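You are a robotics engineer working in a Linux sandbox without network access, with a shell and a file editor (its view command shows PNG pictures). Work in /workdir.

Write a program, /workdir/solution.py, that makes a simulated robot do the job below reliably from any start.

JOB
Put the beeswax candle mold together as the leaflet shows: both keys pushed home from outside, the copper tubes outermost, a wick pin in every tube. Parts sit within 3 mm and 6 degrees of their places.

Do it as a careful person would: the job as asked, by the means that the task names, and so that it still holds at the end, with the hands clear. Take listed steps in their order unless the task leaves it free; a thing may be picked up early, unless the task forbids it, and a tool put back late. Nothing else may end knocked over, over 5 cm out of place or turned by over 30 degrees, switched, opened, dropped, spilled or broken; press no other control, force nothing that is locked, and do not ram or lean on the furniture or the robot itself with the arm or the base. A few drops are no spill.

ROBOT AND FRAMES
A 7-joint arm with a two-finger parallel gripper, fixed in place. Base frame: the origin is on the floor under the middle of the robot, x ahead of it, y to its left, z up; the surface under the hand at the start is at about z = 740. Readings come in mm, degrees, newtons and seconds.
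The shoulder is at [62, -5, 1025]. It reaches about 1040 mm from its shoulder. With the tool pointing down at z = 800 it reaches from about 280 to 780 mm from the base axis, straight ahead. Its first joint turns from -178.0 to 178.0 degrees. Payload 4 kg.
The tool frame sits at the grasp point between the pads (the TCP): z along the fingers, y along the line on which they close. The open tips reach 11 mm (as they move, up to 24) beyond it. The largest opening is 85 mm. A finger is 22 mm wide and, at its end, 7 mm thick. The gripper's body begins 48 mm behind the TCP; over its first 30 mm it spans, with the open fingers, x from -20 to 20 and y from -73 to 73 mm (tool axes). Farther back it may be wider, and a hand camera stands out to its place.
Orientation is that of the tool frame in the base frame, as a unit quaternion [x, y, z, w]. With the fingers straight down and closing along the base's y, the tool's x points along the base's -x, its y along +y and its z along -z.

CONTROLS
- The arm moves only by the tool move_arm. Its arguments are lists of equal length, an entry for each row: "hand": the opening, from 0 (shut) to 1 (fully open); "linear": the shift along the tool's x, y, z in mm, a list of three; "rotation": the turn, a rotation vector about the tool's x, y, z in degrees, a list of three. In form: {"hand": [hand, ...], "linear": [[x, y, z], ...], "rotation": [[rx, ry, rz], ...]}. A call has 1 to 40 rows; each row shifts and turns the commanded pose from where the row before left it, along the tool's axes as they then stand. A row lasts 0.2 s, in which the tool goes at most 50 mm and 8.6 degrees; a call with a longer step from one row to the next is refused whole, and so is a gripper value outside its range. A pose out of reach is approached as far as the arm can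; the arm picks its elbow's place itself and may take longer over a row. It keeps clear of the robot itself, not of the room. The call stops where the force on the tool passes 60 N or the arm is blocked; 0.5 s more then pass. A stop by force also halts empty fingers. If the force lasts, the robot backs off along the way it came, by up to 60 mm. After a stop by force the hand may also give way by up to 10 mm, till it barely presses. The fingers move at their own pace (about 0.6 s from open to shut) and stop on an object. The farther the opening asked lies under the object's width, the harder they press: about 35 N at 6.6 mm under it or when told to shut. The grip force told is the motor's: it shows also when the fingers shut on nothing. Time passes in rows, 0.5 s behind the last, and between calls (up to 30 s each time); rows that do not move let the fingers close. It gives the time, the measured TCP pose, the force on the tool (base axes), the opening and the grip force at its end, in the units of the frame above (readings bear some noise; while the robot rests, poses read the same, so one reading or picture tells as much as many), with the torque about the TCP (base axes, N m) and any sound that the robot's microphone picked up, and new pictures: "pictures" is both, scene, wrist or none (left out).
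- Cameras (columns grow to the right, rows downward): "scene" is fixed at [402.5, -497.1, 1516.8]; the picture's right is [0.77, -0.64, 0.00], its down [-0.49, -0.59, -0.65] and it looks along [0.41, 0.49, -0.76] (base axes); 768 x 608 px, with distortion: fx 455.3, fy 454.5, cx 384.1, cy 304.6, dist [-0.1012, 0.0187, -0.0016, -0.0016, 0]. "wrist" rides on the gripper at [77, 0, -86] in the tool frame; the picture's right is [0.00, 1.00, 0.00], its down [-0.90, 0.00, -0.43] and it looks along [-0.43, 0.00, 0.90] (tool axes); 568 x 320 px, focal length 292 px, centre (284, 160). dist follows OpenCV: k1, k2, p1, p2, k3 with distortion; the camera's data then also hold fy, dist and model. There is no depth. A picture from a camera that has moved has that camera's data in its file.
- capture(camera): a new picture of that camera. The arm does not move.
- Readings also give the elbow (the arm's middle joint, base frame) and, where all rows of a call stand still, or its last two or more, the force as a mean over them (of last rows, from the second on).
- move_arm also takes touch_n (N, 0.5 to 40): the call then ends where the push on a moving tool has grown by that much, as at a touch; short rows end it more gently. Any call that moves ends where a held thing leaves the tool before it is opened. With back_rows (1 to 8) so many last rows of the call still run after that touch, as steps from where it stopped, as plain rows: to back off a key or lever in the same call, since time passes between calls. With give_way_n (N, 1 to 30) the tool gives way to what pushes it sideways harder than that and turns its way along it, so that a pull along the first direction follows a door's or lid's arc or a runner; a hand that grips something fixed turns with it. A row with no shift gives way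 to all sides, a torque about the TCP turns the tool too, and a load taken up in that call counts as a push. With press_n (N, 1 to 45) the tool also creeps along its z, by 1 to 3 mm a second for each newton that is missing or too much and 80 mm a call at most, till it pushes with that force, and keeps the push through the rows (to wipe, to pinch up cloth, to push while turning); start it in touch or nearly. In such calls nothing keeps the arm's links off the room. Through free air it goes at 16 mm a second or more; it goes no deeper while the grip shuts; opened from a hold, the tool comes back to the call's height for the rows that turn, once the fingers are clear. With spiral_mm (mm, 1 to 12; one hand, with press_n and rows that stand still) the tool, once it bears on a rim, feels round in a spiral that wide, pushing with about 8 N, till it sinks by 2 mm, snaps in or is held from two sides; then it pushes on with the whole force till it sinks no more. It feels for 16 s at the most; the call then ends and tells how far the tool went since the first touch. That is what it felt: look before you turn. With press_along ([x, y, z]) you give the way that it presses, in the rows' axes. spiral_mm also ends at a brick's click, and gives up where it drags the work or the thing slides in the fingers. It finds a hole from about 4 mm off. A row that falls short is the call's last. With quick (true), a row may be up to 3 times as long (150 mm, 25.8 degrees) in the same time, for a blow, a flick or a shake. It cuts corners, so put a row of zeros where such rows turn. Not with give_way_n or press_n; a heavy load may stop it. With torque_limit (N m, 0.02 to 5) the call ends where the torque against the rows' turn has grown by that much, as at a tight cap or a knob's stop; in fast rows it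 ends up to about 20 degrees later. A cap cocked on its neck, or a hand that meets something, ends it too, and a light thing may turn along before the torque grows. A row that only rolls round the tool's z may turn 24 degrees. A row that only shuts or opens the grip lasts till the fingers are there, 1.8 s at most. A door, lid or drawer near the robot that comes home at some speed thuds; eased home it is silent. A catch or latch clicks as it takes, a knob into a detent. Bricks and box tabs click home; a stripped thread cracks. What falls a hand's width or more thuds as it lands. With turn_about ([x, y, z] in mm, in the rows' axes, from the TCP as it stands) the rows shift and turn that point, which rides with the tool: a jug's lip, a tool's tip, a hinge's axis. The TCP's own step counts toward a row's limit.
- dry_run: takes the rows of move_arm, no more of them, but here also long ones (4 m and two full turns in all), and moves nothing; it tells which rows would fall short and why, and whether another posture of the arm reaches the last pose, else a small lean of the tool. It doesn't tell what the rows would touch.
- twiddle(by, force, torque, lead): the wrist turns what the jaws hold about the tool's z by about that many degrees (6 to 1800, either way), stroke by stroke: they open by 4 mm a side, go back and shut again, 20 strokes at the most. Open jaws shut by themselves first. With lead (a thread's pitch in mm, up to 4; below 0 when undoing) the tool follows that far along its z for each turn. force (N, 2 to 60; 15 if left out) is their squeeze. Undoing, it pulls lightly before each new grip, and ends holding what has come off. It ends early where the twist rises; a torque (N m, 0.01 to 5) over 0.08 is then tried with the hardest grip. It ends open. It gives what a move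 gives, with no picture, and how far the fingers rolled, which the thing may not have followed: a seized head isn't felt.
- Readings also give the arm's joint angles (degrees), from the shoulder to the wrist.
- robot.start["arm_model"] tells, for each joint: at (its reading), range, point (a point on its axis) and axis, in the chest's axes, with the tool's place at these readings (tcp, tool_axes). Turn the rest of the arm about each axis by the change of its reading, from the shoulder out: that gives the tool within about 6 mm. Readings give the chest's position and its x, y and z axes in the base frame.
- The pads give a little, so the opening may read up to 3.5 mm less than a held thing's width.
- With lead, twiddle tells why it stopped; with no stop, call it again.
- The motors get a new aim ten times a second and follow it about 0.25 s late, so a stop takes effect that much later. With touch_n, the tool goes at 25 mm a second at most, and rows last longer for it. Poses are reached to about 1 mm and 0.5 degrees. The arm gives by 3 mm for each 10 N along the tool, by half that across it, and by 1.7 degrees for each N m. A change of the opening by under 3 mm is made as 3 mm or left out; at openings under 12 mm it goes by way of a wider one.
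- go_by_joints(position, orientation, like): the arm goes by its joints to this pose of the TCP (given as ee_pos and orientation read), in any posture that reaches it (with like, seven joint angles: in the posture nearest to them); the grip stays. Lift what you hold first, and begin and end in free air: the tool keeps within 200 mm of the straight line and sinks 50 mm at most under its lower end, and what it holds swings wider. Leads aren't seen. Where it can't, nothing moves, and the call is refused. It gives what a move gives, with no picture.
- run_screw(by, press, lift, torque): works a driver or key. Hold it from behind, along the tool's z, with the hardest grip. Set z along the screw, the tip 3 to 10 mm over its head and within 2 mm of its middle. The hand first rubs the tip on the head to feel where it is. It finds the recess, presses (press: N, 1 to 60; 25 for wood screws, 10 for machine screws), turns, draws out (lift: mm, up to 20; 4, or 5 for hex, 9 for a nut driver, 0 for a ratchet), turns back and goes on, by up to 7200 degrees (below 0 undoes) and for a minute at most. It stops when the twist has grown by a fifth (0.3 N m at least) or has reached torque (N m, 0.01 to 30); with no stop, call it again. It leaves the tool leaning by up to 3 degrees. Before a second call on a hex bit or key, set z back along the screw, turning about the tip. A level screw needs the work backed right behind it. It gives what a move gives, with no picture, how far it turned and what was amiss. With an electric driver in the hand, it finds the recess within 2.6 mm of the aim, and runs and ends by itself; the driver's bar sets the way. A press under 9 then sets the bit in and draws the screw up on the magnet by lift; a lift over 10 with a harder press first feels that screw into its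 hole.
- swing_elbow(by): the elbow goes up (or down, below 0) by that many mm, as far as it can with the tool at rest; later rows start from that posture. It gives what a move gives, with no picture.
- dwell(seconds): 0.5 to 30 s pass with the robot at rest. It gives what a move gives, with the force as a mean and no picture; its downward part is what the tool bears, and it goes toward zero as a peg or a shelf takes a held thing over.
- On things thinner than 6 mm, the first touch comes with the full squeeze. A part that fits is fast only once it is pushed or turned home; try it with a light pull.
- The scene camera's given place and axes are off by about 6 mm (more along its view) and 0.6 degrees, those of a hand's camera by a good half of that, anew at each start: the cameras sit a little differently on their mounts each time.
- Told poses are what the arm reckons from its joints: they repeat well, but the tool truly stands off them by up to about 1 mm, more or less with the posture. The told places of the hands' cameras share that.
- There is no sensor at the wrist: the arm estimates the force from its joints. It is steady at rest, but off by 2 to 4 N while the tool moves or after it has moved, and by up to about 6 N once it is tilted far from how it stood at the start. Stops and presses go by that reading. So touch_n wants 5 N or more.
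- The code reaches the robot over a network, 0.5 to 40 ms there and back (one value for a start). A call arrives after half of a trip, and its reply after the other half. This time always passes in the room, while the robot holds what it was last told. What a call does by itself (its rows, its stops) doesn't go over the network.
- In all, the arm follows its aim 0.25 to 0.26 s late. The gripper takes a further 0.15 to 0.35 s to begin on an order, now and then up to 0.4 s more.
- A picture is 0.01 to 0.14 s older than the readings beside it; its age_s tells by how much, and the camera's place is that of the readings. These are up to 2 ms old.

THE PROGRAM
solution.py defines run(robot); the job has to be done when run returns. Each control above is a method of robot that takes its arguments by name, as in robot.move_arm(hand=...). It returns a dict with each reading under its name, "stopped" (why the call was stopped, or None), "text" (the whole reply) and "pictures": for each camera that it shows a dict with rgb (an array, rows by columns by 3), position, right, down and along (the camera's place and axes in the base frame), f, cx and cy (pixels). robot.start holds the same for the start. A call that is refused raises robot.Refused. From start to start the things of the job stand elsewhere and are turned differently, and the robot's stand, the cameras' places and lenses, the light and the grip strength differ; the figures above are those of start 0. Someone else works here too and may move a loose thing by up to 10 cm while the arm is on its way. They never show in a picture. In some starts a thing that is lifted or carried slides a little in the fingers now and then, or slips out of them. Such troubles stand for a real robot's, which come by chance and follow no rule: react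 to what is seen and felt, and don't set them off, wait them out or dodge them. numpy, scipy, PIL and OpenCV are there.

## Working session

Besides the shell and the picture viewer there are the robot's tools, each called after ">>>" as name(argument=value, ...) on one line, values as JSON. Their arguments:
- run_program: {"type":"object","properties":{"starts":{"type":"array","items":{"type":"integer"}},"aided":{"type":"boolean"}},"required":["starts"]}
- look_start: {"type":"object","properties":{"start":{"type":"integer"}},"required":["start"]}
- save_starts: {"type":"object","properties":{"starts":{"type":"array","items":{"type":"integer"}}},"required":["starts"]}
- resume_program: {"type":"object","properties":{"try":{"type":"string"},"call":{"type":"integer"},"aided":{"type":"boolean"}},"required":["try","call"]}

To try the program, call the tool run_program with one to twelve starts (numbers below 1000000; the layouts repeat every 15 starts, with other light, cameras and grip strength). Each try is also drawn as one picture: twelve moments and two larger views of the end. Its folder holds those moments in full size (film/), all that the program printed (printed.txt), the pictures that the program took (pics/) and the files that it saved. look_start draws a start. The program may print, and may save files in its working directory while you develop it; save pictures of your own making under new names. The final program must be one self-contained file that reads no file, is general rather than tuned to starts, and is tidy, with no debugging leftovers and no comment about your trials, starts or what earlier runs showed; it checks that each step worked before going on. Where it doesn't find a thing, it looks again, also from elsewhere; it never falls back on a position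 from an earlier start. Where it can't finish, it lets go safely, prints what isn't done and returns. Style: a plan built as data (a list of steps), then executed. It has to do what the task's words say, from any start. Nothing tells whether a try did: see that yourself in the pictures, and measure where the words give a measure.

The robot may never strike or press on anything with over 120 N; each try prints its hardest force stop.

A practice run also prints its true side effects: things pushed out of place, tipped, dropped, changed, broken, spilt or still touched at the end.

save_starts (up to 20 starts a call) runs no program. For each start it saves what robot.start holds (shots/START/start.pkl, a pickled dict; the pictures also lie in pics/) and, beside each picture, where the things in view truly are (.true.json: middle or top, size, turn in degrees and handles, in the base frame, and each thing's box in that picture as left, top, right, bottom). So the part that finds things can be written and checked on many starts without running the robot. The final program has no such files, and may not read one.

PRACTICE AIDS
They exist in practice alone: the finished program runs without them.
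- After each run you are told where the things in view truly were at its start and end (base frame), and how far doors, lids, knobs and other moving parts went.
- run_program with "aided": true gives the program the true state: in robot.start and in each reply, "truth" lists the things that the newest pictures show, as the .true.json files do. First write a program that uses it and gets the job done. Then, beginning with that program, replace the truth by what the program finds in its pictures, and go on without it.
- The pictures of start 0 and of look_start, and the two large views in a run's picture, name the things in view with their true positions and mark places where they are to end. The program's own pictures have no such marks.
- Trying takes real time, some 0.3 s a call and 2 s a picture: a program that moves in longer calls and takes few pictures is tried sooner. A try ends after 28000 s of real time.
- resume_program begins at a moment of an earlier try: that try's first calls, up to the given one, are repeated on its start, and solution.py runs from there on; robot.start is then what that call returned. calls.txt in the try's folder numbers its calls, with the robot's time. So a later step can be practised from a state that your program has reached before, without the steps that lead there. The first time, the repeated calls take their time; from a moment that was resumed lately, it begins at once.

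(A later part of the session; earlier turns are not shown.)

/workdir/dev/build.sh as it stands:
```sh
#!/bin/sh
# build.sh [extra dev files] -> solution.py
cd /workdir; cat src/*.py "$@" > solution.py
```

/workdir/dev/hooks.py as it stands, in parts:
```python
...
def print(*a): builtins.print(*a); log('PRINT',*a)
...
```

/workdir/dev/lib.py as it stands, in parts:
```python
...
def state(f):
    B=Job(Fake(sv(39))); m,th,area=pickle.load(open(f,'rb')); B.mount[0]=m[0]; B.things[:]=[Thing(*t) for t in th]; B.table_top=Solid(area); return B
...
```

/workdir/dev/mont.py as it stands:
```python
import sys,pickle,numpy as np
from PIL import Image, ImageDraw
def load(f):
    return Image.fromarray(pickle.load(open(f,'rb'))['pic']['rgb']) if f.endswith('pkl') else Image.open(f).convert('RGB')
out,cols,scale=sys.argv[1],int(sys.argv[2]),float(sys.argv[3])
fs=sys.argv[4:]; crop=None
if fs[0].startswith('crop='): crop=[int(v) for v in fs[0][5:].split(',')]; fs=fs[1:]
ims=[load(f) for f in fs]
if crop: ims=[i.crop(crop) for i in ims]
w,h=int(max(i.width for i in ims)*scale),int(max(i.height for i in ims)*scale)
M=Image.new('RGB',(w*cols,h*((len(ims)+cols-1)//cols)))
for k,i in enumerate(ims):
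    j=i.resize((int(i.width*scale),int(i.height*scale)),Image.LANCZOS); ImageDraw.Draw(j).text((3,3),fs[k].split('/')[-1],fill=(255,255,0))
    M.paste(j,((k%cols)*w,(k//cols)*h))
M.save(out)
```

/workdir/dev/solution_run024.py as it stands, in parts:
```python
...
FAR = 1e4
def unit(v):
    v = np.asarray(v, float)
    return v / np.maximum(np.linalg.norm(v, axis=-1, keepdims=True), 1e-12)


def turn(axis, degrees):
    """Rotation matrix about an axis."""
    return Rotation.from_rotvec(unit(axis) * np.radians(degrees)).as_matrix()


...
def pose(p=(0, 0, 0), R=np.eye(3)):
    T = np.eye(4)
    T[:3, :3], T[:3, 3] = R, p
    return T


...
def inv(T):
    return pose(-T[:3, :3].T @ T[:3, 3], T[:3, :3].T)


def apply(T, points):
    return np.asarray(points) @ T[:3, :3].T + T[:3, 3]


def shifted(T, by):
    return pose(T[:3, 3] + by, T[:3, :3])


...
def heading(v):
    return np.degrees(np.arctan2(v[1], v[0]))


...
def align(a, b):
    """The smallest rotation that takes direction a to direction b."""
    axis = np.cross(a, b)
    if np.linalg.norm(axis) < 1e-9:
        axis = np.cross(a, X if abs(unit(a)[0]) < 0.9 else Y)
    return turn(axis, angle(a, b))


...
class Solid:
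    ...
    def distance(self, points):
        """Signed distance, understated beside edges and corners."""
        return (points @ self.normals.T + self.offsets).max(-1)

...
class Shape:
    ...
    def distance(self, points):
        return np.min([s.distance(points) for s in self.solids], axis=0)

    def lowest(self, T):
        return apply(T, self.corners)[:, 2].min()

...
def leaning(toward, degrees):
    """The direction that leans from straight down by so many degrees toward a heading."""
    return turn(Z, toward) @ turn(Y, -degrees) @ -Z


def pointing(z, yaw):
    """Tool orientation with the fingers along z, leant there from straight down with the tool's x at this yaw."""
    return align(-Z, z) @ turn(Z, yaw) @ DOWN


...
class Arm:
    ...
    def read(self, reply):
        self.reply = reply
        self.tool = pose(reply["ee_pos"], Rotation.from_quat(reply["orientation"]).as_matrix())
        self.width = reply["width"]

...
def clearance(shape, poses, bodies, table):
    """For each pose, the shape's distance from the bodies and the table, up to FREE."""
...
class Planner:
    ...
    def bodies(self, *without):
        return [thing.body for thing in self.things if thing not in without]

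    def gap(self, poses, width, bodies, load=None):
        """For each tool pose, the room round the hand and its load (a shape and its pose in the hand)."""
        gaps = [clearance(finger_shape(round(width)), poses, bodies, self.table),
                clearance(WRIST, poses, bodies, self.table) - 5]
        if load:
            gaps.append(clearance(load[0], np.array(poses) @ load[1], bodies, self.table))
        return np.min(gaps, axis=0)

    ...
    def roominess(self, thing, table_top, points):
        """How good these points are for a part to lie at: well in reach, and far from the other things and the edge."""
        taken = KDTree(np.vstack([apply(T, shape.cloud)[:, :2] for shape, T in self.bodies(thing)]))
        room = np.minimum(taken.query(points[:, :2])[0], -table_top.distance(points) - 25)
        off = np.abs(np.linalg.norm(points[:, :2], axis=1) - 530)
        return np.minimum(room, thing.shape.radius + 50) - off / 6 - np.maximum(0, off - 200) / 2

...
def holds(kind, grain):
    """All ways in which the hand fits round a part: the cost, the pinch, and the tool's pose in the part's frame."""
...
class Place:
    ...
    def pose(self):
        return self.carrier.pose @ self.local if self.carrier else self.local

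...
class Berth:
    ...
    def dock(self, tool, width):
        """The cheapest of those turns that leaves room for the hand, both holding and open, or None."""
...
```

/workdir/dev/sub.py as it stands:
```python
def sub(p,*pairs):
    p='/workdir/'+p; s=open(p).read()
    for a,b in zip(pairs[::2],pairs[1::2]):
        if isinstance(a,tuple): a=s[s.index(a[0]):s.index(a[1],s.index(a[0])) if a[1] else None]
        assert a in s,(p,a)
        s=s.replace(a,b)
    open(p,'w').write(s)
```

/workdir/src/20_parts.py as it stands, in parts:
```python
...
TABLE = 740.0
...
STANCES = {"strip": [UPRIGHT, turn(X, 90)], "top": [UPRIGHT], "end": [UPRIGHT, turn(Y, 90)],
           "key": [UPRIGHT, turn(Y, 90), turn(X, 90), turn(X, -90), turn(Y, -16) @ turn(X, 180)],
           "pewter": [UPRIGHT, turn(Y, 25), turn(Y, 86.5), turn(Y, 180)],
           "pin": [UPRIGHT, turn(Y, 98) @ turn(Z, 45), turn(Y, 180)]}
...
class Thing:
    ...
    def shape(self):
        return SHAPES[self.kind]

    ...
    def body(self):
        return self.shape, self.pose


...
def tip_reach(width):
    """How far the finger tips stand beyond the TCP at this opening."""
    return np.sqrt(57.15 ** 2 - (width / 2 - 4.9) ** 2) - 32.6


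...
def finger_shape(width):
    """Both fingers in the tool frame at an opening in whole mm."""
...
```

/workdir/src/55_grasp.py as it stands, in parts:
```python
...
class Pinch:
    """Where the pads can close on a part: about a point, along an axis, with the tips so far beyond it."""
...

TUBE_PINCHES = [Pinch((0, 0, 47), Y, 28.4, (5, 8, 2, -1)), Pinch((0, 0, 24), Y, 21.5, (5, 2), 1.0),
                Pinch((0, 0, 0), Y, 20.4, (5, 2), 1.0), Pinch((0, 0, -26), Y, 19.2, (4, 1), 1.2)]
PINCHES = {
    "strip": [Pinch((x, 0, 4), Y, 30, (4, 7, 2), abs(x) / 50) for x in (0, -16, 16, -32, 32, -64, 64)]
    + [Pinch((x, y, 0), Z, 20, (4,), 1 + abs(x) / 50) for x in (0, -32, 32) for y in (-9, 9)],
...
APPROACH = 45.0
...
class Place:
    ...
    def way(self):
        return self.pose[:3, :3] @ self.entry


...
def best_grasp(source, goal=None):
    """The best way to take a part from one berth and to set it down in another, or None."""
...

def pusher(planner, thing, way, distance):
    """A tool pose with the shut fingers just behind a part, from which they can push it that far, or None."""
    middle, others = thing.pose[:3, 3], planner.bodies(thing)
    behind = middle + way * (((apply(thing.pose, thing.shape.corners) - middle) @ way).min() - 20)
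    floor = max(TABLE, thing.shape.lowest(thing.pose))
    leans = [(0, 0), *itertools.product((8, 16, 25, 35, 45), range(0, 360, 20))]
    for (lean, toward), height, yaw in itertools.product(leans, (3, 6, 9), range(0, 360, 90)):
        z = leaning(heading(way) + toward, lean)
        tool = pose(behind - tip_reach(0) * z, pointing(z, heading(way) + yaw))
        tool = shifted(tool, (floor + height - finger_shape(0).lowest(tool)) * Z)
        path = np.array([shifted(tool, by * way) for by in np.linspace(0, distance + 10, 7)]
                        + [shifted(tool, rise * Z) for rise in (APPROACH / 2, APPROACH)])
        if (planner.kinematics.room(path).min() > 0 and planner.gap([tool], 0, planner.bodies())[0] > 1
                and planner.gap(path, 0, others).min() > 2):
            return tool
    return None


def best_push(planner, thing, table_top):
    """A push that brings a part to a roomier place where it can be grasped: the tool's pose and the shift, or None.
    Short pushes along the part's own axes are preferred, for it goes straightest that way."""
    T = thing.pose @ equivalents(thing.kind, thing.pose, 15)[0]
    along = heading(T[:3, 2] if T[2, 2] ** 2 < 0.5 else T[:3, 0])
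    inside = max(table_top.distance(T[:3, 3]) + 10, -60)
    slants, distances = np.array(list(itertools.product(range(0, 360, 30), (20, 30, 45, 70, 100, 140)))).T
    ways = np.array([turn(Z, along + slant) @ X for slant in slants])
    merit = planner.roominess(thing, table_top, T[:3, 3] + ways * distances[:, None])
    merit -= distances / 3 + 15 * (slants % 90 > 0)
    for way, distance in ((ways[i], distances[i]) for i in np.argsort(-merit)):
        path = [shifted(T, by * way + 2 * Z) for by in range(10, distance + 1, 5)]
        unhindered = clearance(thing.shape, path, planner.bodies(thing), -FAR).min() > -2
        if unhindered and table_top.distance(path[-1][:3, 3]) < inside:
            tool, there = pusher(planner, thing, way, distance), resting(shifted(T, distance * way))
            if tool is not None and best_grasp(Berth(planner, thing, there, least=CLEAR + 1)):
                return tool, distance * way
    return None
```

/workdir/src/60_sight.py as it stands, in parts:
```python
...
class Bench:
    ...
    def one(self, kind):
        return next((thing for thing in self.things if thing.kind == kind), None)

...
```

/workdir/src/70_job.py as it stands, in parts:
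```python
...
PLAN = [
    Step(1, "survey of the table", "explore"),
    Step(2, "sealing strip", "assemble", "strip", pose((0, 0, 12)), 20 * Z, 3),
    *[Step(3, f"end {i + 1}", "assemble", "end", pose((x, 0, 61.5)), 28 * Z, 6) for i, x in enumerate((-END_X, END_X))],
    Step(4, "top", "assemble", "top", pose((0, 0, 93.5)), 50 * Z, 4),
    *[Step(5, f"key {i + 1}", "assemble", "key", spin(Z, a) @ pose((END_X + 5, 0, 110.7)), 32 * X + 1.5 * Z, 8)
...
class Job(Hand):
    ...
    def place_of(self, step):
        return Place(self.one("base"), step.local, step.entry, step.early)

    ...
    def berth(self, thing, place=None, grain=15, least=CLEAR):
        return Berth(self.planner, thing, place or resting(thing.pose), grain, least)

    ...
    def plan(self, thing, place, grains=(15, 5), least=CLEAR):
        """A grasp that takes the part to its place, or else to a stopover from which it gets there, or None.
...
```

```bash
cd /workdir && sed -n 279,310p runs/031_start2037/log.txt | cut -c1-200; sed -n 264,292p runs/031_start2037/calls.txt | cut -c1-260; cat dev/poses.py; cat src/40_arm.py
```

```text
[289  837 1235 147]   study pewter 0.69 [-0.4 -0.7 -0.7] [ 1.5  2.1 -1.2]
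[289  837 1235 147]   study pewter 0.69 [-0.4 -0.7 -0.7] [ 1.5  2.1 -1.2]
[289  837 1235 147] locate pewter [ 763.2 -312.9  751.8] up [-48. -88.   7.] moved 1.4
[289  837 1242 153] pick pewter cost 3.8 at (0, 0, 24) w21.5 tilt 24 open 28 room 27 to None [480.  180.  751.7]
[291  851 1254 153]   study pewter 0.73 [ 0.  -0.2 -0. ] [ 0.1 -0.1 -0.1]
[293  855 1258 153]   grip err [-0.5  0.8 -1.1] [-0.2 -0.2 -0. ] F [ 0.5 -0.7  2.1]
[294  856 1260 153]   hold [-0.8  0.  14.4] [ -0.  -35.3   0. ] w 20.5
[294  856 1261 154] put cost 2.3 tilt 22 open 42 early 2 room 5 on None
[295  865 1276 154]   hold [ 0.1  0.1 -0.8] [-0.   1.6  0. ] w 20.0
[296  866 1279 154]   hold [-0.   0.3 -0.1] [-0.   0.5  0.1] w 20.0
[297  868 1282 154]    reply stopped in row 4: the force on the tool changed by as much as was asked; the commanded pose now lies on the row's line, as far along as the tool got |  F [-0.1 -0.4 -0.2] 
[298  869 1284 154]   hold [ 0.7 -0.2 -1.7] [ 0.   3.  -0.1] w 20.0
[299  871 1287 155]   hold [-0.1 -0.2 -0.2] [ 0.   0.2 -0.1] w 20.0
[300  872 1289 155]    reply stopped in row 4: the force on the tool changed by as much as was asked; the commanded pose now lies on the row's line, as far along as the tool got |  F [ 1.3 -0.8 -1.5] 
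[301  873 1291 155]   hold [-0.4 -0.6 -1.3] [ 0.  15.1 -0.3] w 20.0
[302  875 1295 155]   hold [-0.1 -0.3 -0.8] [-0.   0.8 -0.1] w 20.0
[307  884 1307 155]   study pewter 0.8 [ 3.3 -0.3 -0.7] [ 1.3  0.5 -0.1]
[307  884 1307 155] locate pewter [483.3 179.7 751.7] up [-93. -35.   6.] moved 3.3
[307  884 1309 157] pick pewter cost 8.6 at (0, 0, 47) w28.4 tilt 30 open 48 room 1 to base [575.7  70.1 812.5]
[309  891 1314 157]   study pewter 0.76 [ 0.1 -0.1 -0. ] [-0.1  0.3 -0.1]
[311  894 1318 157]   grip err [ 0.  -0.   0.1] [-0.2 -0.1  0.3] F [ 0.1 -0.9  1.4]
[312  896 1321 157]   hold [-0.3 -0.1  0.5] [ 0.  -0.7  0. ] w 27.5
[312  896 1321 158] put cost 4.5 tilt 59 open 48 early 4.5 room 29 on base
[313  904 1336 158]   hold [-0.1 -0.1  0.7] [-0.  -0.7  0. ] w 27.5
[313  904 1336 158]   mold 0.36 [-0.  -0.3  0. ] [0.  0.  0.1]
[318  922 1359 159]   mold 0.53 [-0.8 -0.3  0. ] [ 0.   0.  -0.3]
[318  922 1359 159]   study pewter 0.66 [ 0.1 -0.1  1.8] [0.4 0.1 4.8]
[318  922 1359 159] SEATED pewter
[318  922 1359 159] ===== tube 6
[320  932 1373 163]   study copper 0.76 [-0.   0.6  2. ] [1.  1.  0.2]
[320  932 1373 163] locate copper [ 544.6 -372.1  751.8] up [-98.  19.   7.] moved 3.8
[320  932 1377 167] pick copper cost 7.9 at (0, 0, 0) w20.4 tilt 30 open 32 room 24 to rack [ 465.8 -316.2  802.8]
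264 760.0 s move_arm
265 761.7 s move_arm
266 768.3 s move_arm
267 771.2 s move_arm
268 773.8 s move_arm
269 775.1 s move_arm
270 776.7 s move_arm
271 778.0 s move_arm
272 781.3 s move_arm
273 784.8 s move_arm
274 793.2 s move_arm
275 795.1 s move_arm
276 797.7 s move_arm
277 799.3 s move_arm
278 801.4 s move_arm
279 802.7 s move_arm
280 804.8 s move_arm
281 809.9 s move_arm
282 818.2 s move_arm
283 822.9 s move_arm
284 825.5 s move_arm
285 827.4 s move_arm
286 828.8 s move_arm
287 830.1 s move_arm
288 832.0 s move_arm
289 837.1 s move_arm
290 845.3 s move_arm
291 850.9 s move_arm
292 853.4 s move_arm
# python dev/poses.py RUN from to : tool poses of the pictures
exec(open('/workdir/dev/lib.py').read())
for f in sorted(glob.glob(f'/workdir/runs/{sys.argv[1]}/pics/*_wrist.json')):
    n=int(os.path.basename(f).split('_')[0])
    if int(sys.argv[2])<=n<=int(sys.argv[3]):
        j=json.load(open(f)); T=pose(j['position'],np.column_stack([j['right'],j['down'],j['along']]))@inv(CAM); print(n,T[:3,3].round(),'z',T[:3,2].round(2),'x',T[:3,0].round(2))


# ---------------------------------------------------------------- the arm

DOWN = np.diag([1.0, -1.0, -1.0])
FULL_WIDTH = 85.0


def leaning(toward, degrees):
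    """The direction that leans from straight down by so many degrees toward a heading."""
    return turn(Z, toward) @ turn(Y, -degrees) @ -Z


def pointing(z, yaw):
    """Tool orientation with the fingers along z, leant there from straight down with the tool's x at this yaw."""
    return align(-Z, z) @ turn(Z, yaw) @ DOWN


def split(A, B):
    """B, with as many poses before it as it takes to get there from A in rows that the arm accepts."""
    d = difference(B, A)
    count = int(max(np.linalg.norm(d[:3]) / 48, np.degrees(np.linalg.norm(d[3:])) / 8.3)) + 1
    return [nudged(A, d * i / count) for i in range(1, count + 1)]


class Kinematics:
    """Judges tool poses by the arm's posture with its elbow straight up."""

    def __init__(self, start):
        model = start["arm_model"]
        chest = pose(start["chest position"], np.array(start["chest axes"]).T)
        points = apply(chest, model["point"] + [model["tcp"]])
        self.shoulder = np.r_[points[0, :2], points[1, 2]]
        self.upper, self.fore, self.hand = np.linalg.norm(points[[3, 5, 7]] - points[[1, 3, 5]], axis=1)
        self.limits = np.array(model["range"])[[3, 5, 6], 1]

    def elbow(self, T):
        """The wrist's spare reach, and the upper arm and the forearm as vectors."""
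        to_wrist = T[..., :3, 3] - self.hand * T[..., :3, 2] - self.shoulder
        far, out = np.linalg.norm(to_wrist, axis=-1, keepdims=True), unit(to_wrist)
        spare = self.upper + self.fore - far[..., 0]
        far = np.clip(far, self.upper - self.fore + 1, self.upper + self.fore - 1)
        along = (far ** 2 + self.upper ** 2 - self.fore ** 2) / (2 * far)
        upper = along * out + np.sqrt(self.upper ** 2 - along ** 2) * unit(Z - out[..., 2:] * out)
        return spare, upper, far * out - upper

    def posture(self, T):
        """The wrist's spare reach, and the angles of the elbow, the wrist's bend and the wrist's roll."""
        spare, upper, forearm = self.elbow(T)
        hinge = np.cross(T[..., :3, 2], forearm)
        roll = heading([np.vecdot(hinge, T[..., :3, 1]), -np.vecdot(hinge, T[..., :3, 0])])
        return spare, angle(upper, forearm), angle(forearm, T[..., :3, 2]), roll

    def room(self, T):
        """How far the pose is from the nearest limit, counting a degree as a mm; below zero it is out of reach.
        An upper arm that stands upright counts as a limit, for there the first joint can run wild."""
        spare, elbow, bend, roll = self.posture(T)
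        upper, forearm = self.elbow(T)[1:]
        lean = 90 - angle(upper, (upper + forearm) * (1, 1, 0))
        return np.min([spare - 8, bend - 14, self.limits[0] - 6 - elbow, self.limits[1] - 6 - bend,
                       self.limits[2] - 3 - np.abs(roll), 3 * (lean - 2)], axis=0)

    def yaw(self, T):
        """The tool's yaw, counted so that it runs on smoothly over the wrist's whole roll."""
        level = align(T[:3, 2], -Z) @ T[:3, 0]
        about = heading(T[:3, 3] - self.shoulder) + self.posture(T)[3]
        return about + wrap(heading(level) - about)

    def line(self, A, B, step=40.0):
        """Poses from just after A to B, a row apart, that never roll the wrist through its stop."""
        a, b = self.yaw(A), self.yaw(B)
        turning = abs(b - a) + angle(A[:3, 2], B[:3, 2])
        count = int(max(np.linalg.norm(B[:3, 3] - A[:3, 3]) / step, turning / 7.5)) + 1
        return [pose(A[:3, 3] + u * (B[:3, 3] - A[:3, 3]),
                     pointing((1 - u) * A[:3, 2] + u * B[:3, 2], a + u * (b - a)))
                for u in np.arange(1, count + 1) / count]


class Arm:
    """Moves the tool through poses given in the base frame."""

    def __init__(self, robot):
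        self.robot = robot
        self.kinematics = Kinematics(robot.start)
        self.read(robot.start)
        self.aim = self.tool
        self.opening = min(self.width, FULL_WIDTH)

    def read(self, reply):
        self.reply = reply
        self.tool = pose(reply["ee_pos"], Rotation.from_quat(reply["orientation"]).as_matrix())
        self.width = reply["width"]

    def call(self, control, **arguments):
        try:
            self.read(getattr(self.robot, control)(**arguments))
        except self.robot.Refused as refusal:
            raise Trouble(f"{control} was refused: {refusal}") from refusal

    def follow(self, poses, settle=0, picture=False, **options):
        """One row for each pose, then some at rest. Returns why the arm stopped early, or None."""
        poses = [T for a, b in zip([self.aim] + poses, poses) for T in split(a, b)]
        poses += [poses[-1] if poses else self.aim] * settle
        while poses:
            batch, poses = poses[:40], poses[40:]
            rows = [inv(a) @ b for a, b in zip([self.aim] + batch, batch)]
            self.call("move_arm", hand=[float(self.opening / FULL_WIDTH)] * len(rows),
                      linear=[r[:3, 3].tolist() for r in rows], rotation=[rotvec(r[:3, :3]).tolist() for r in rows],
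                      pictures="wrist" if picture and not poses else "none", **options)
            error = difference(self.tool, batch[-1])
            if self.reply["stopped"] or np.linalg.norm(error[:3]) > 6:
                self.aim = self.tool
                return self.reply["stopped"] or "fell short"
            self.aim = nudged(batch[-1], error * (0.5 if settle else 0.0))
        return None

    def move(self, *targets, step=40.0, **options):
        poses = []
        for a, b in zip((self.aim,) + targets, targets):
            poses += self.kinematics.line(a, b, step)
        return self.follow(poses, **options)

    def grip(self, opening):
        self.opening = float(np.clip(opening, 0, FULL_WIDTH))
        self.follow([self.aim])

    def raise_elbow(self):
        """Swings the elbow back up where it has drifted down to one side."""
        sag = (self.kinematics.shoulder + self.kinematics.elbow(self.tool)[1])[2] - self.reply["elbow"][2]
        if sag > 20:
            self.call("swing_elbow", by=float(min(sag, 300)))
            self.aim = self.tool

    @property
    def wound(self):
        """Whether the arm has left its usual posture, with the first joint swung far round or the wrist flipped."""
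        first, *_, bend, roll = self.reply["joint angles"]
        flipped = bend < 0 or abs(roll - self.kinematics.posture(self.tool)[3]) > 90
        return flipped or abs(first - heading(self.tool[:3, 3])) > 80

    def unwind(self, T):
        """Goes to a high, free pose by the joints, into the posture with the elbow up."""
        like = [float(heading(T[:3, 3])), 20.0, 0.0, 85.0, 0.0, 60.0, float(self.kinematics.posture(T)[3])]
        self.call("go_by_joints", position=T[:3, 3].tolist(), like=like,
                  orientation=Rotation.from_matrix(T[:3, :3]).as_quat().tolist())
        self.aim = self.tool
```

```bash
cd /workdir && python dev/poses.py 031_start2037 295 345; cat dev/t36.py | head -20
```

```text
295 [549.  52. 984.] z [ 0.02  0.01 -1.  ] x [1.   0.08 0.02]
297 [548.  51. 982.] z [ 0.01  0.01 -1.  ] x [1.   0.08 0.02]
301 [548.  52. 922.] z [ 0.02 -0.   -1.  ] x [1.   0.08 0.02]
302 [547.   4. 911.] z [-0.13  0.43 -0.89] x [ 0.99 -0.02 -0.15]
304 [526.  69. 917.] z [ 0.07 -0.21 -0.97] x [1.   0.05 0.07]
305 [ 727. -295.  850.] z [ 0.08 -0.19 -0.98] x [0.99 0.11 0.06]
306 [ 728. -297.  850.] z [ 0.07 -0.17 -0.98] x [0.98 0.17 0.04]
308 [ 754. -274.  816.] z [ 0.18 -0.21 -0.96] x [ 0.52  0.85 -0.09]
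312 [ 753. -275.  816.] z [ 0.18 -0.2  -0.96] x [ 0.52  0.85 -0.08]
314 [ 729. -293.  855.] z [ 0.08 -0.21 -0.97] x [1.   0.05 0.07]
315 [ 737. -292.  855.] z [ 0.12 -0.34 -0.93] x [ 0.4   0.87 -0.27]
317 [ 745. -301.  817.] z [ 0.2  -0.17 -0.97] x [ 0.48  0.88 -0.06]
321 [ 744. -301.  816.] z [ 0.2  -0.16 -0.97] x [ 0.48  0.88 -0.05]
322 [ 741. -296.  854.] z [ 0.13 -0.35 -0.93] x [ 0.42  0.87 -0.27]
323 [ 730. -280.  847.] z [ 0.17 -0.24 -0.96] x [ 0.53 -0.79  0.29]
325 [ 760. -280.  816.] z [ 0.2  -0.18 -0.96] x [ 0.46  0.88 -0.07]
330 [ 761. -279.  817.] z [ 0.2  -0.18 -0.96] x [ 0.46  0.88 -0.07]
331 [ 745. -297.  854.] z [ 0.12 -0.34 -0.93] x [ 0.4   0.87 -0.27]
332 [ 734. -282.  848.] z [ 0.17 -0.24 -0.96] x [ 0.55 -0.78  0.29]
334 [ 739. -321.  814.] z [ 0.07 -0.4  -0.91] x [ 0.51  0.8  -0.32]
337 [ 750. -327.  791.] z [ 0.07 -0.4  -0.91] x [ 0.51  0.8  -0.32]
338 [450. 174. 793.] z [ 0.36 -0.12 -0.93] x [0.87 0.42 0.28]
339 [451. 174. 792.] z [ 0.34 -0.14 -0.93] x [0.87 0.41 0.26]
342 [451. 175. 792.] z [ 0.33 -0.14 -0.94] x [0.88 0.41 0.25]
343 [451. 174. 792.] z [ 0.25 -0.09 -0.96] x [0.9  0.39 0.2 ]
345 [452. 174. 792.] z [ 0.25 -0.09 -0.96] x [0.9  0.39 0.2 ]
exec(open('/workdir/dev/lib.py').read())
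run=sys.argv[1]; ims=[]
for n in sys.argv[2:]:
    im=np.array(Image.open(f'{run}/pics/{int(n):03d}_wrist.png').convert('RGB'))[80:250,234:334]
    im=cv2.resize(im,None,fx=2.6,fy=2.6,interpolation=cv2.INTER_CUBIC); cv2.putText(im,n,(3,15),0,.5,(0,255,255)); ims.append(im)
save(ims,cols=6)
```

```bash
cd /workdir && python dev/mont.py v/a.png 2 1.3 runs/031_start2037/pics/{305,308,312,317,334,337}_wrist.png
```

```text
(no output)
```

View /workdir/v/a.png

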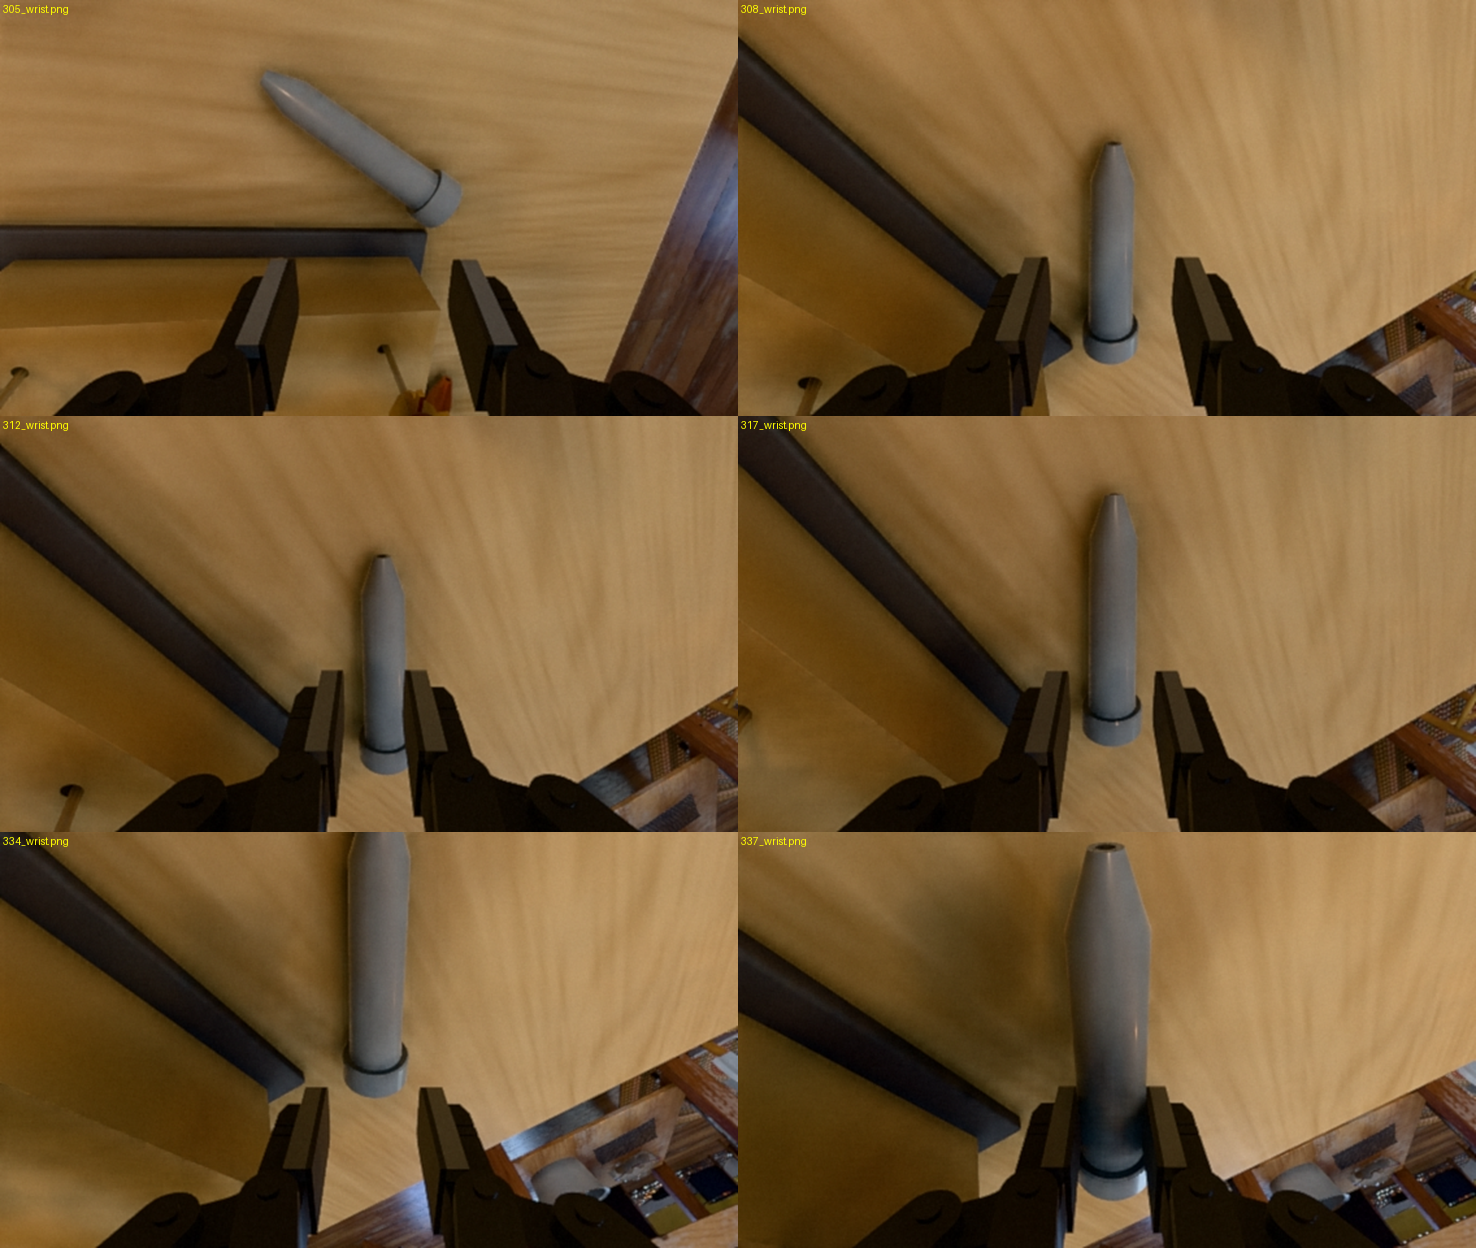

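```bash
cd /workdir && awk '$1>=265 && $1<=294' runs/031_start2037/joints.txt; ls runs/031_start2037 | grep -v "^o\|^s"; grep -c "grip err \[0. 0. 0.\]" runs/0[23]*/log.txt | grep -v ":0"
```

```text
265 -21.0 65.0 -2.0 34.0 10.0 74.0 28.0 32.0 35.0 73.0 29.0 1 24 729.0 -298.0 850.0 0.07 -0.17 -0.98
266 -21.0 65.0 -2.0 34.0 10.0 74.0 28.0 32.0 35.0 73.0 29.0 1 24 729.0 -297.0 850.0 0.07 -0.17 -0.98
267 -21.0 64.0 -10.0 46.0 20.0 59.0 69.0 57.0 46.0 58.0 73.0 3 44 755.0 -274.0 816.0 0.18 -0.21 -0.96
268 -22.0 69.0 -9.0 42.0 20.0 58.0 69.0 48.0 42.0 57.0 73.0 2 40 764.0 -280.0 773.0 0.17 -0.2 -0.96
269 -21.0 68.0 -9.0 43.0 20.0 57.0 69.0 50.0 43.0 56.0 73.0 3 42 765.0 -281.0 780.0 0.18 -0.21 -0.96
270 -21.0 68.0 -9.0 43.0 20.0 57.0 69.0 50.0 43.0 56.0 73.0 3 42 765.0 -281.0 779.0 0.19 -0.21 -0.96
271 -22.0 64.0 -10.0 46.0 20.0 59.0 69.0 57.0 46.0 58.0 74.0 2 44 753.0 -275.0 816.0 0.18 -0.2 -0.96
272 -19.0 63.0 1.0 38.0 10.0 71.0 20.0 39.0 38.0 71.0 19.0 1 31 730.0 -294.0 855.0 0.08 -0.21 -0.97
273 -18.0 60.0 -6.0 47.0 25.0 62.0 74.0 59.0 47.0 62.0 76.0 2 48 737.0 -292.0 855.0 0.12 -0.34 -0.93
274 -18.0 60.0 -6.0 47.0 25.0 62.0 74.0 59.0 47.0 62.0 76.0 2 48 737.0 -292.0 855.0 0.12 -0.34 -0.93
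275 -26.0 63.0 -12.0 46.0 18.0 58.0 76.0 58.0 47.0 57.0 81.0 4 43 745.0 -301.0 817.0 0.2 -0.17 -0.96
276 -26.0 68.0 -11.0 44.0 18.0 55.0 76.0 53.0 44.0 54.0 81.0 4 40 754.0 -307.0 774.0 0.2 -0.17 -0.96
277 -26.0 68.0 -12.0 44.0 18.0 55.0 76.0 53.0 44.0 54.0 81.0 4 40 756.0 -308.0 780.0 0.21 -0.17 -0.96
278 -26.0 67.0 -12.0 43.0 18.0 56.0 76.0 52.0 44.0 55.0 81.0 4 41 756.0 -308.0 783.0 0.21 -0.17 -0.96
279 -26.0 63.0 -12.0 46.0 18.0 57.0 76.0 59.0 47.0 56.0 81.0 3 42 744.0 -301.0 816.0 0.2 -0.16 -0.97
280 -18.0 61.0 -5.0 46.0 25.0 62.0 73.0 57.0 46.0 62.0 75.0 1 48 741.0 -296.0 854.0 0.13 -0.35 -0.93
281 -13.0 58.0 15.0 52.0 -3.0 57.0 -35.0 73.0 52.0 57.0 -43.0 3 43 731.0 -280.0 847.0 0.17 -0.24 -0.96
282 -13.0 58.0 15.0 52.0 -3.0 57.0 -35.0 72.0 52.0 57.0 -43.0 3 43 731.0 -280.0 847.0 0.17 -0.24 -0.96
283 -23.0 64.0 -11.0 44.0 18.0 59.0 75.0 52.0 44.0 58.0 79.0 4 44 760.0 -280.0 816.0 0.2 -0.18 -0.96
284 -22.0 69.0 -10.0 40.0 18.0 57.0 75.0 46.0 41.0 56.0 79.0 3 38 770.0 -285.0 773.0 0.2 -0.18 -0.96
285 -22.0 69.0 -10.0 40.0 19.0 57.0 75.0 45.0 41.0 56.0 79.0 3 37 772.0 -286.0 780.0 0.2 -0.19 -0.96
286 -22.0 69.0 -10.0 41.0 19.0 57.0 75.0 45.0 41.0 56.0 79.0 3 37 772.0 -286.0 780.0 0.2 -0.19 -0.96
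287 -23.0 64.0 -11.0 44.0 18.0 59.0 75.0 53.0 44.0 58.0 79.0 3 44 761.0 -280.0 817.0 0.2 -0.18 -0.96
288 -18.0 62.0 -5.0 43.0 24.0 64.0 75.0 50.0 43.0 63.0 77.0 1 42 745.0 -297.0 855.0 0.12 -0.34 -0.93
289 -13.0 59.0 14.0 51.0 -3.0 58.0 -34.0 68.0 50.0 58.0 -41.0 2 44 734.0 -282.0 848.0 0.17 -0.24 -0.96
290 -13.0 59.0 14.0 51.0 -3.0 58.0 -34.0 68.0 50.0 58.0 -41.0 2 44 734.0 -282.0 848.0 0.17 -0.24 -0.96
291 -16.0 67.0 2.0 40.0 22.0 64.0 68.0 44.0 40.0 64.0 67.0 1 36 740.0 -320.0 814.0 0.07 -0.4 -0.91
292 -16.0 72.0 2.0 36.0 22.0 62.0 68.0 35.0 36.0 63.0 67.0 1 27 750.0 -326.0 771.0 0.07 -0.4 -0.91
293 -16.0 72.0 2.0 36.0 22.0 62.0 68.0 35.0 36.0 63.0 67.0 0 27 751.0 -327.0 772.0 0.07 -0.41 -0.91
294 -16.0 71.0 2.0 35.0 22.0 64.0 69.0 34.0 35.0 65.0 68.0 1 26 750.0 -326.0 792.0 0.07 -0.4 -0.91
calls.txt
film
film.png
joints.txt
log.txt
pics
printed.txt
runs/021_start86/log.txt:1
runs/031_start2037/log.txt:3
```

```bash
cd /workdir && ls runs/031_start2037/*.pkl | tr '\n' ' ' && cat > dev/t50.py <<'E'
exec(open('/workdir/dev/lib.py').read())
B=state('runs/031_start2037/s263_tube5.pkl'); P=B.planner
th=[t for t in B.things if t.kind=='pewter' and t.place is None][0]
th.pose=pose((755.1,-306.8,752.6),align(Z,unit(np.array([-.52,-.85,.09]))))
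place=B.place_of([s for s in PLAN if s.name=='tube 5'][0])
g=B.plan(th,place); print(g.cost,g.pinch,inv(g.hold)[:3,3],g.place.pose[:3,3],g.place.pose[:3,2])
src,goal=B.berth(th),B.berth(th,g.place)
rows=[]
for cost,pinch,tool in holds('pewter',15):
    a,b=src.dock(tool,pinch.width),goal.dock(tool,pinch.width)
    if a and b:
        depth=tip_reach(pinch.width)-(np.array(pinch.centre)-tool[:3,3])@tool[:3,2]
        T=th.pose@a.twist@tool; U=g.place.pose@b.twist@tool
        rows.append((cost+a.cost+b.cost,pinch.centre,round(depth,1),round(cost,2),round(a.cost,2),round(b.cost,2),a.opening,P.gap([T],pinch.width,src.bodies),P.gap([U],pinch.width,src.bodies),T[:3,1]))
for r in sorted(rows,key=lambda r:r[0])[:14]: print(*r)
E
python dev/t50.py
```

```text
runs/031_start2037/s023_sealingstrip.pkl runs/031_start2037/s023_survey.pkl runs/031_start2037/s095_end1.pkl runs/031_start2037/s110_end2.pkl runs/031_start2037/s125_top.pkl runs/031_start2037/s143_key1.pkl runs/031_start2037/s165_key2.pkl runs/031_start2037/s192_tube1.pkl runs/031_start2037/s205_tube2.pkl runs/031_start2037/s219_tube3.pkl runs/031_start2037/s232_tube4.pkl runs/031_start2037/s263_tube5.pkl runs/031_start2037/s318_tube6.pkl runs/031_start2037/s345_wickpin1.pkl runs/031_start2037/s358_wickpin2.pkl runs/031_start2037/s372_wickpin3.pkl runs/031_start2037/s398_wickpin4.pkl runs/031_start2037/s411_wickpin5.pkl runs/031_start2037/s437_wickpin6.pkl 2.903868493673559 Pinch(centre=(0, 0, -26), axis=array([0., 1., 0.]), width=19.2, depths=(4, 1), cost=1.2) [-23.36   0.   -26.  ] [480.   180.   751.73] [-0.93 -0.35  0.06]
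2.903868493673559 (0, 0, -26) 1.0 1.45 1.43 0.02 39.2 [3.04] [8.65] [ 0.84 -0.48  0.26]
2.9038684936735595 (0, 0, -26) 1.0 1.45 1.43 0.02 39.2 [3.04] [8.65] [ 0.84 -0.48  0.26]
3.883793704889566 (0, 0, 0) 2.0 1.25 2.25 0.38 32.4 [3.7] [7.28] [ 0.84 -0.48  0.26]
3.883793704889566 (0, 0, 0) 2.0 1.25 2.25 0.38 32.4 [3.7] [7.28] [ 0.84 -0.48  0.26]
4.788677491096165 (0, 0, -26) 1.0 1.45 1.56 1.78 39.2 [1.69] [4.42] [-0.84  0.48 -0.26]
4.78867749109617 (0, 0, -26) 1.0 1.45 1.56 1.78 39.2 [1.69] [4.42] [-0.84  0.48 -0.26]
5.009049846891886 (0, 0, 0) 2.0 1.25 2.1 1.66 27.4 [1.45] [4.91] [-0.84  0.48 -0.26]
5.009049846891891 (0, 0, 0) 2.0 1.25 2.1 1.66 27.4 [1.45] [4.91] [-0.84  0.48 -0.26]
5.472468316481704 (0, 0, -26) 1.0 1.45 2.0 2.02 26.2 [3.75] [3.4] [-0.84  0.48 -0.26]
5.472468316481709 (0, 0, -26) 1.0 1.45 2.0 2.02 26.2 [3.75] [3.4] [-0.84  0.48 -0.26]
5.8006858793444245 (0, 0, 0) 2.0 1.25 2.17 2.38 40.4 [3.7] [3.02] [-0.84  0.48 -0.26]
5.800685879344429 (0, 0, 0) 2.0 1.25 2.17 2.38 40.4 [3.7] [3.02] [-0.84  0.48 -0.26]
6.350039117332565 (0, 0, -26) 1.0 1.45 2.42 2.48 39.2 [2.41] [2.49] [-0.84  0.48 -0.26]
6.35003911733257 (0, 0, -26) 1.0 1.45 2.42 2.48 39.2 [2.41] [2.49] [-0.84  0.48 -0.26]
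```

```bash
cd /workdir && cat > dev/e6.py <<'E'
exec(open('dev/sub.py').read())
sub('src/55_grasp.py',('TUBE_PINCHES = [','PINCHES = {\n    "strip"'),'''TUBE_PINCHES = [Pinch((0, 0, 47), Y, 28.4, (5, 8, 2, -1))] + [
    pinch for z, width, depth, cost in ((24, 21.5, 5, 1.0), (0, 20.4, 5, 1.0), (-26, 19.2, 4, 1.2))
    for pinch in (Pinch((0, 0, z), Y, width, (depth,), cost), Pinch((0, 0, z), Y, width, (2,), cost + 1.5))]
''',
'''    Short pushes along the part's own axes are preferred, for it goes straightest that way."""
''','''    Short pushes along the part's own axes are preferred, for it goes straightest that way. Ways along the sides
    of its nearest neighbour are tried as well."""
''',
'''    slants, distances = np.array(list(itertools.product(range(0, 360, 30), (20, 30, 45, 70, 100, 140)))).T
    ways = np.array([turn(Z, along + slant) @ X for slant in slants])
    merit = planner.roominess(thing, table_top, T[:3, 3] + ways * distances[:, None])
    merit -= distances / 3 + 15 * (slants % 90 > 0)
''','''    _, wall = min(planner.bodies(thing), key=lambda body: body[0].distance(apply(inv(body[1]), T[:3, 3])))
    slants = [*range(0, 360, 30), *(heading(wall[:3, 0]) - along + np.arange(0, 360, 90))]
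    slants, distances = np.array(list(itertools.product(slants, (20, 30, 45, 70, 100, 140)))).T
    ways = np.array([turn(Z, along + slant) @ X for slant in slants])
    merit = planner.roominess(thing, table_top, T[:3, 3] + ways * distances[:, None])
    merit -= distances / 3 + 17 * np.abs(np.sin(np.radians(2 * slants)))
''','for by in range(10, distance + 1, 5)]','for by in np.arange(10, distance + 1, 5)]')
E
python dev/e6.py && cat > dev/t51.py <<'E'
exec(open('/workdir/dev/lib.py').read())
rng=np.random.default_rng(int(sys.argv[1])); kind=sys.argv[2]
files=sorted(glob.glob('runs/02[458]_*/s*_tube6.pkl')+glob.glob('runs/031_*/s*_tube6.pkl')) if kind!='pin' else sorted(glob.glob('runs/02[458]_*/s*_wickpin6.pkl')+glob.glob('runs/031_*/s*_wickpin6.pkl'))
for f in rng.permutation(files)[:int(sys.argv[3])]:
    B=state(f); P=B.planner; rack=B.one('rack')
    th=[t for t in B.things if t.kind==kind and t.place is None]
    if not th: continue
    th=th[0]
    for _ in range(2000):
        R=turn(Z,rng.choice([90,270])+rng.uniform(-14,14))@(turn(Y,86.5) if kind!='pin' else STANCES['pin'][1])
        T=pose((rng.uniform(-10,15),rng.uniform(-55,55),8.1-th.shape.lowest(pose(R=R))),R)
        if clearance(th.shape,shifted(rack.pose@T,2*Z),P.bodies(th),-FAR)[0]>0: break
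    th.pose=rack.pose@T; t=time.time()
    g=best_grasp(B.berth(th)); push=None if g else best_push(P,th,B.table_top)
    print(f[5:19],T[:3,3].round(),T[:3,2],'grasp' if g else push and (rack.pose[:3,:3].T@push[1],rack.pose[:3,:3].T@push[0][:3,2]),round(time.time()-t),flush=True)
E
(timeout 560 python dev/t51.py 1 copper 8 > v/g1.txt 2>&1 &) ; timeout 560 python dev/t51.py 2 pin 8; cat v/g1.txt
```

```text
031_start2037/ [  4. -38.  23.] [ 0.08 -0.99 -0.14] (array([  -0.  , -140.  ,   -0.09]), array([ 0.09, -0.11, -0.99])) 5
031_start2031/ [ 1. 15. 23.] [ 0.08 -0.99 -0.14] (array([ -0. , 140. ,   0.2]), array([ 0.09, -0.11, -0.99])) 4
031_start1020/ [ 3. 43. 23.] [ 0.07  0.99 -0.14] (array([  0. , 140. ,   0.2]), array([ 0.09, -0.11, -0.99])) 3
031_start2003/ [ 0.  2. 23.] [-0.07  0.99 -0.14] (array([  0.  , 140.  ,   0.52]), array([ 0.05, -0.13, -0.99])) 7
```

```bash
cd /workdir && sleep 240; cat v/g1.txt
```

```text
031_start2029/ [  1. -48.  20.] [ 0.01 -1.    0.06] None 122
031_start1020/ [-0. 25. 20.] [ 0.06 -1.    0.06] None 62
031_start2003/ [  3. -53.  20.] [-0.06 -1.    0.06] (array([ -1.15, -19.97,  -0.08]), array([ 0.17, -0.22, -0.96])) 24
```

```bash
cd /workdir && pkill -f t51.py; cat v/g1.txt; cat > dev/t52.py <<'E'
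exec(open('/workdir/dev/lib.py').read())
B=state('runs/031_start2029/s196_tube6.pkl'); P=B.planner; rack=B.one('rack')
th=[t for t in B.things if t.kind=='copper' and t.place is None][0]
others=P.bodies(th)
for x in (-2,0,1,2.5,4,6,8):
  for y in (-30,):
    row=[]
    for lean in (0,4,8,12,16,20,25):
        best=-99
        for h in (3,6,9,12):
            z=rack.pose[:3,:3]@leaning(0,lean); tip=apply(rack.pose,(x,y,8))
            tool=pose(tip-tip_reach(0)*z,pointing(z,heading(rack.pose[:3,0])))
            tool=shifted(tool,(748+h-finger_shape(0).lowest(tool))*Z)
            path=np.array([shifted(tool,by*rack.pose[:3,1]) for by in np.linspace(0,100,15)])
            g=P.gap(path,0,others).min(); best=max(best,g)
        row.append(round(float(best),1))
    print(x,row)
E
python dev/t52.py
```

```text
031_start2029/ [  1. -48.  20.] [ 0.01 -1.    0.06] None 122
031_start1020/ [-0. 25. 20.] [ 0.06 -1.    0.06] None 62
031_start2003/ [  3. -53.  20.] [-0.06 -1.    0.06] (array([ -1.15, -19.97,  -0.08]), array([ 0.17, -0.22, -0.96])) 24
031_start2029/ [-1. -3. 20.] [0.03 1.   0.06] None 62
031_start2029/ [  5. -51.  20.] [-0.06  1.    0.06] (array([   0.  , -140.  ,    0.08]), array([ 0.18, -0.21, -0.96])) 6
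-2 [-4.9, -1.5, -1.0, -2.4, -3.3, -4.0, -5.0]
0 [-4.9, -1.7, 1.0, -0.4, -1.8, -3.0, -4.5]
1 [-4.9, -1.8, 2.0, 0.6, -0.8, -2.0, -3.5]
2.5 [-4.9, -1.8, 2.2, 1.4, 0.7, -0.5, -2.0]
4 [-4.9, -1.8, 1.0, 2.8, 1.2, 0.0, -1.1]
6 [-4.9, -2.2, 0.8, 3.9, 2.8, 1.6, -0.1]
8 [-5.4, -2.3, 0.8, 1.9, 2.3, 2.7, 1.0]
```

```bash
cd /workdir && cat > dev/e6.py <<'E'
exec(open('dev/sub.py').read())
sub('src/55_grasp.py',('def pusher(','def best_push('),'''def pusher(planner, thing, way, distance):
    """A tool pose with the shut fingers just behind a part, from which they can push it that far, or None."""
    middle, others, room = thing.pose[:3, 3], planner.bodies(thing), planner.kinematics.room
    behind = middle + way * (((apply(thing.pose, thing.shape.corners) - middle) @ way).min() - 20)
    floor, fingers = max(TABLE, thing.shape.lowest(thing.pose)), finger_shape(0)
    leans = [(0, 0), *itertools.product((8, 12, 16, 25, 35, 45), range(0, 360, 18))]
    moves = [by * way for by in np.linspace(0, distance + 10, 7)] + [rise * Z for rise in (APPROACH / 2, APPROACH)]
    stances = [pose(R=pointing(leaning(heading(way) + toward, lean), heading(way) + yaw))
               for (lean, toward), yaw in itertools.product(leans, range(0, 360, 90))]
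    stances = [shifted(T, (behind - tip_reach(0) * T[:3, 2]) * (1, 1, 0) + (floor - fingers.lowest(T)) * Z) for T in stances]
    stances = [T for T in stances if room(T) > 0]
    for aside, stance, height in itertools.product((0, -3, 3, -6, 6), stances, (3, 6, 9)):
        tool = shifted(stance, aside * np.cross(Z, way) + height * Z)
        if clearance(fingers, tool, planner.bodies(), TABLE)[0] > 1:
            path = np.array([shifted(tool, move) for move in moves])
            if room(path).min() > 0 and all(planner.gap([T], 0, others)[0] > 2 for T in path):
                return tool
    return None


''')
E
python dev/e6.py; awk 'length>124' src/*.py; (timeout 570 python dev/t51.py 1 copper 14 > v/g1.txt 2>&1 &) ; timeout 570 python dev/t51.py 3 copper 14; sleep 5; cat v/g1.txt
```

```text
    stances = [shifted(T, (behind - tip_reach(0) * T[:3, 2]) * (1, 1, 0) + (floor - fingers.lowest(T)) * Z) for T in stances]
031_start2031/ [ 7. 35. 20.] [-0.08  1.    0.06] (array([  0.  , 140.  ,   0.15]), array([ 0.17, -0.12, -0.98])) 16
031_start2037/ [-1. 10. 20.] [ 0.09 -0.99  0.06] (array([  0.  , 140.  ,   0.19]), array([ 0.2 , -0.06, -0.98])) 12
031_start2029/ [ 7.  3. 20.] [-0.08  0.99  0.06] (array([ -0.  , 140.  ,  -0.08]), array([ 0.22,  0.16, -0.96])) 89
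031_start2003/ [ 3. 30. 20.] [-0.01 -1.    0.06] (array([  1.28, 139.99,   0.53]), array([ 0.17, -0.12, -0.98])) 6
031_start2029/ [ -1. -17.  20.] [0.05 1.   0.06] (array([   0.  , -140.  ,    0.04]), array([ 0.22,  0.16, -0.96])) 13
031_start2029/ [  8. -45.  20.] [-0.05 -1.    0.06] (array([  -0.  , -140.  ,    0.04]), array([ 0.2 ,  0.06, -0.98])) 16
031_start2029/ [ 0. 18. 20.] [-0.01  1.    0.06] (array([ -0.85, 140.  ,  -0.04]), array([ 0.17,  0.12, -0.98])) 8
031_start1020/ [ 7. 42. 20.] [-0.04 -1.    0.06] (array([ -0. , 140. ,   0.2]), array([ 0.19, -0.06, -0.98])) 6
031_start2029/ [  1. -48.  20.] [ 0.01 -1.    0.06] (array([   1.97, -139.99,    0.04]), array([ 0.17,  0.12, -0.98])) 11
031_start1020/ [-0. 25. 20.] [ 0.06 -1.    0.06] (array([  0. , 140. ,   0.2]), array([ 0.13, -0.04, -0.99])) 7
031_start2003/ [  3. -53.  20.] [-0.06 -1.    0.06] (array([  -0.  , -140.  ,   -0.53]), array([ 0.17,  0.13, -0.98])) 16
031_start2029/ [-1. -3. 20.] [0.03 1.   0.06] (array([   0.  , -140.  ,    0.04]), array([ 0.16, -0.22, -0.96])) 30
031_start2029/ [  5. -51.  20.] [-0.06  1.    0.06] (array([   0.  , -140.  ,    0.08]), array([ 0.17, -0.12, -0.98])) 6
031_start2031/ [ 1.  8. 20.] [0.   1.   0.06] (array([  0.08, 140.  ,   0.15]), array([ 0.14,  0.  , -0.99])) 7
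031_start2029/ [ 4. 13. 20.] [-0.06 -1.    0.06] (array([  0.  , 140.  ,  -0.04]), array([ 0.17, -0.12, -0.98])) 7
031_start2037/ [ 2.  5. 20.] [ 0.01 -1.    0.06] (array([ -1.55, 139.99,   0.18]), array([ 0.2 , -0.06, -0.98])) 9
```

```bash
cd /workdir && cat > dev/e6.py <<'E'
exec(open('dev/sub.py').read())
sub('src/55_grasp.py',('def pusher(','def best_push('),'''def pusher(planner, thing, way, distance):
    """A tool pose with the shut fingers just behind a part, from which they can push it that far, or None."""
    middle, others, room = thing.pose[:3, 3], planner.bodies(thing), planner.kinematics.room
    behind = middle + way * (((apply(thing.pose, thing.shape.corners) - middle) @ way).min() - 20)
    floor, stances = max(TABLE, thing.shape.lowest(thing.pose)), []
    leans = [(0, 0), *itertools.product((8, 12, 16, 25, 35, 45), range(0, 360, 18))]
    for (lean, toward), yaw in itertools.product(leans, range(0, 360, 90)):
        z = leaning(heading(way) + toward, lean)
        tool = pose(behind - tip_reach(0) * z, pointing(z, heading(way) + yaw))
        if room(tool) > 0:
            stances.append(shifted(tool, (floor - finger_shape(0).lowest(tool)) * Z))
    moves = [by * way for by in np.linspace(0, distance + 10, 7)] + [rise * Z for rise in (APPROACH / 2, APPROACH)]
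    for aside, stance, height in itertools.product((0, -3, 3, -6, 6), stances, (3, 6, 9)):
        tool = shifted(stance, aside * np.cross(Z, way) + height * Z)
        if planner.gap([tool], 0, planner.bodies())[0] > 1:
            path = np.array([shifted(tool, move) for move in moves])
            if room(path).min() > 0 and all(planner.gap([T], 0, others)[0] > 2 for T in path):
                return tool
    return None


''')
E
python dev/e6.py; awk 'length>124' src/*.py; timeout 300 python dev/t51.py 1 copper 4; echo /workdir/runs/031_start2029/s213_tube6.pkl > dev/resume.txt; sh dev/build.sh dev/hooks.py; python -c "import solution"
```

```text
031_start2029/ [  1. -48.  20.] [ 0.01 -1.    0.06] (array([   1.97, -139.99,    0.04]), array([ 0.17, -0.12, -0.98])) 13
031_start1020/ [-0. 25. 20.] [ 0.06 -1.    0.06] (array([  0. , 140. ,   0.2]), array([ 0.13, -0.04, -0.99])) 8
031_start2003/ [  3. -53.  20.] [-0.06 -1.    0.06] (array([  -0.  , -140.  ,   -0.53]), array([ 0.17, -0.12, -0.98])) 22
031_start2029/ [-1. -3. 20.] [0.03 1.   0.06] (array([   0.  , -140.  ,    0.04]), array([ 0.16, -0.22, -0.96])) 37
```

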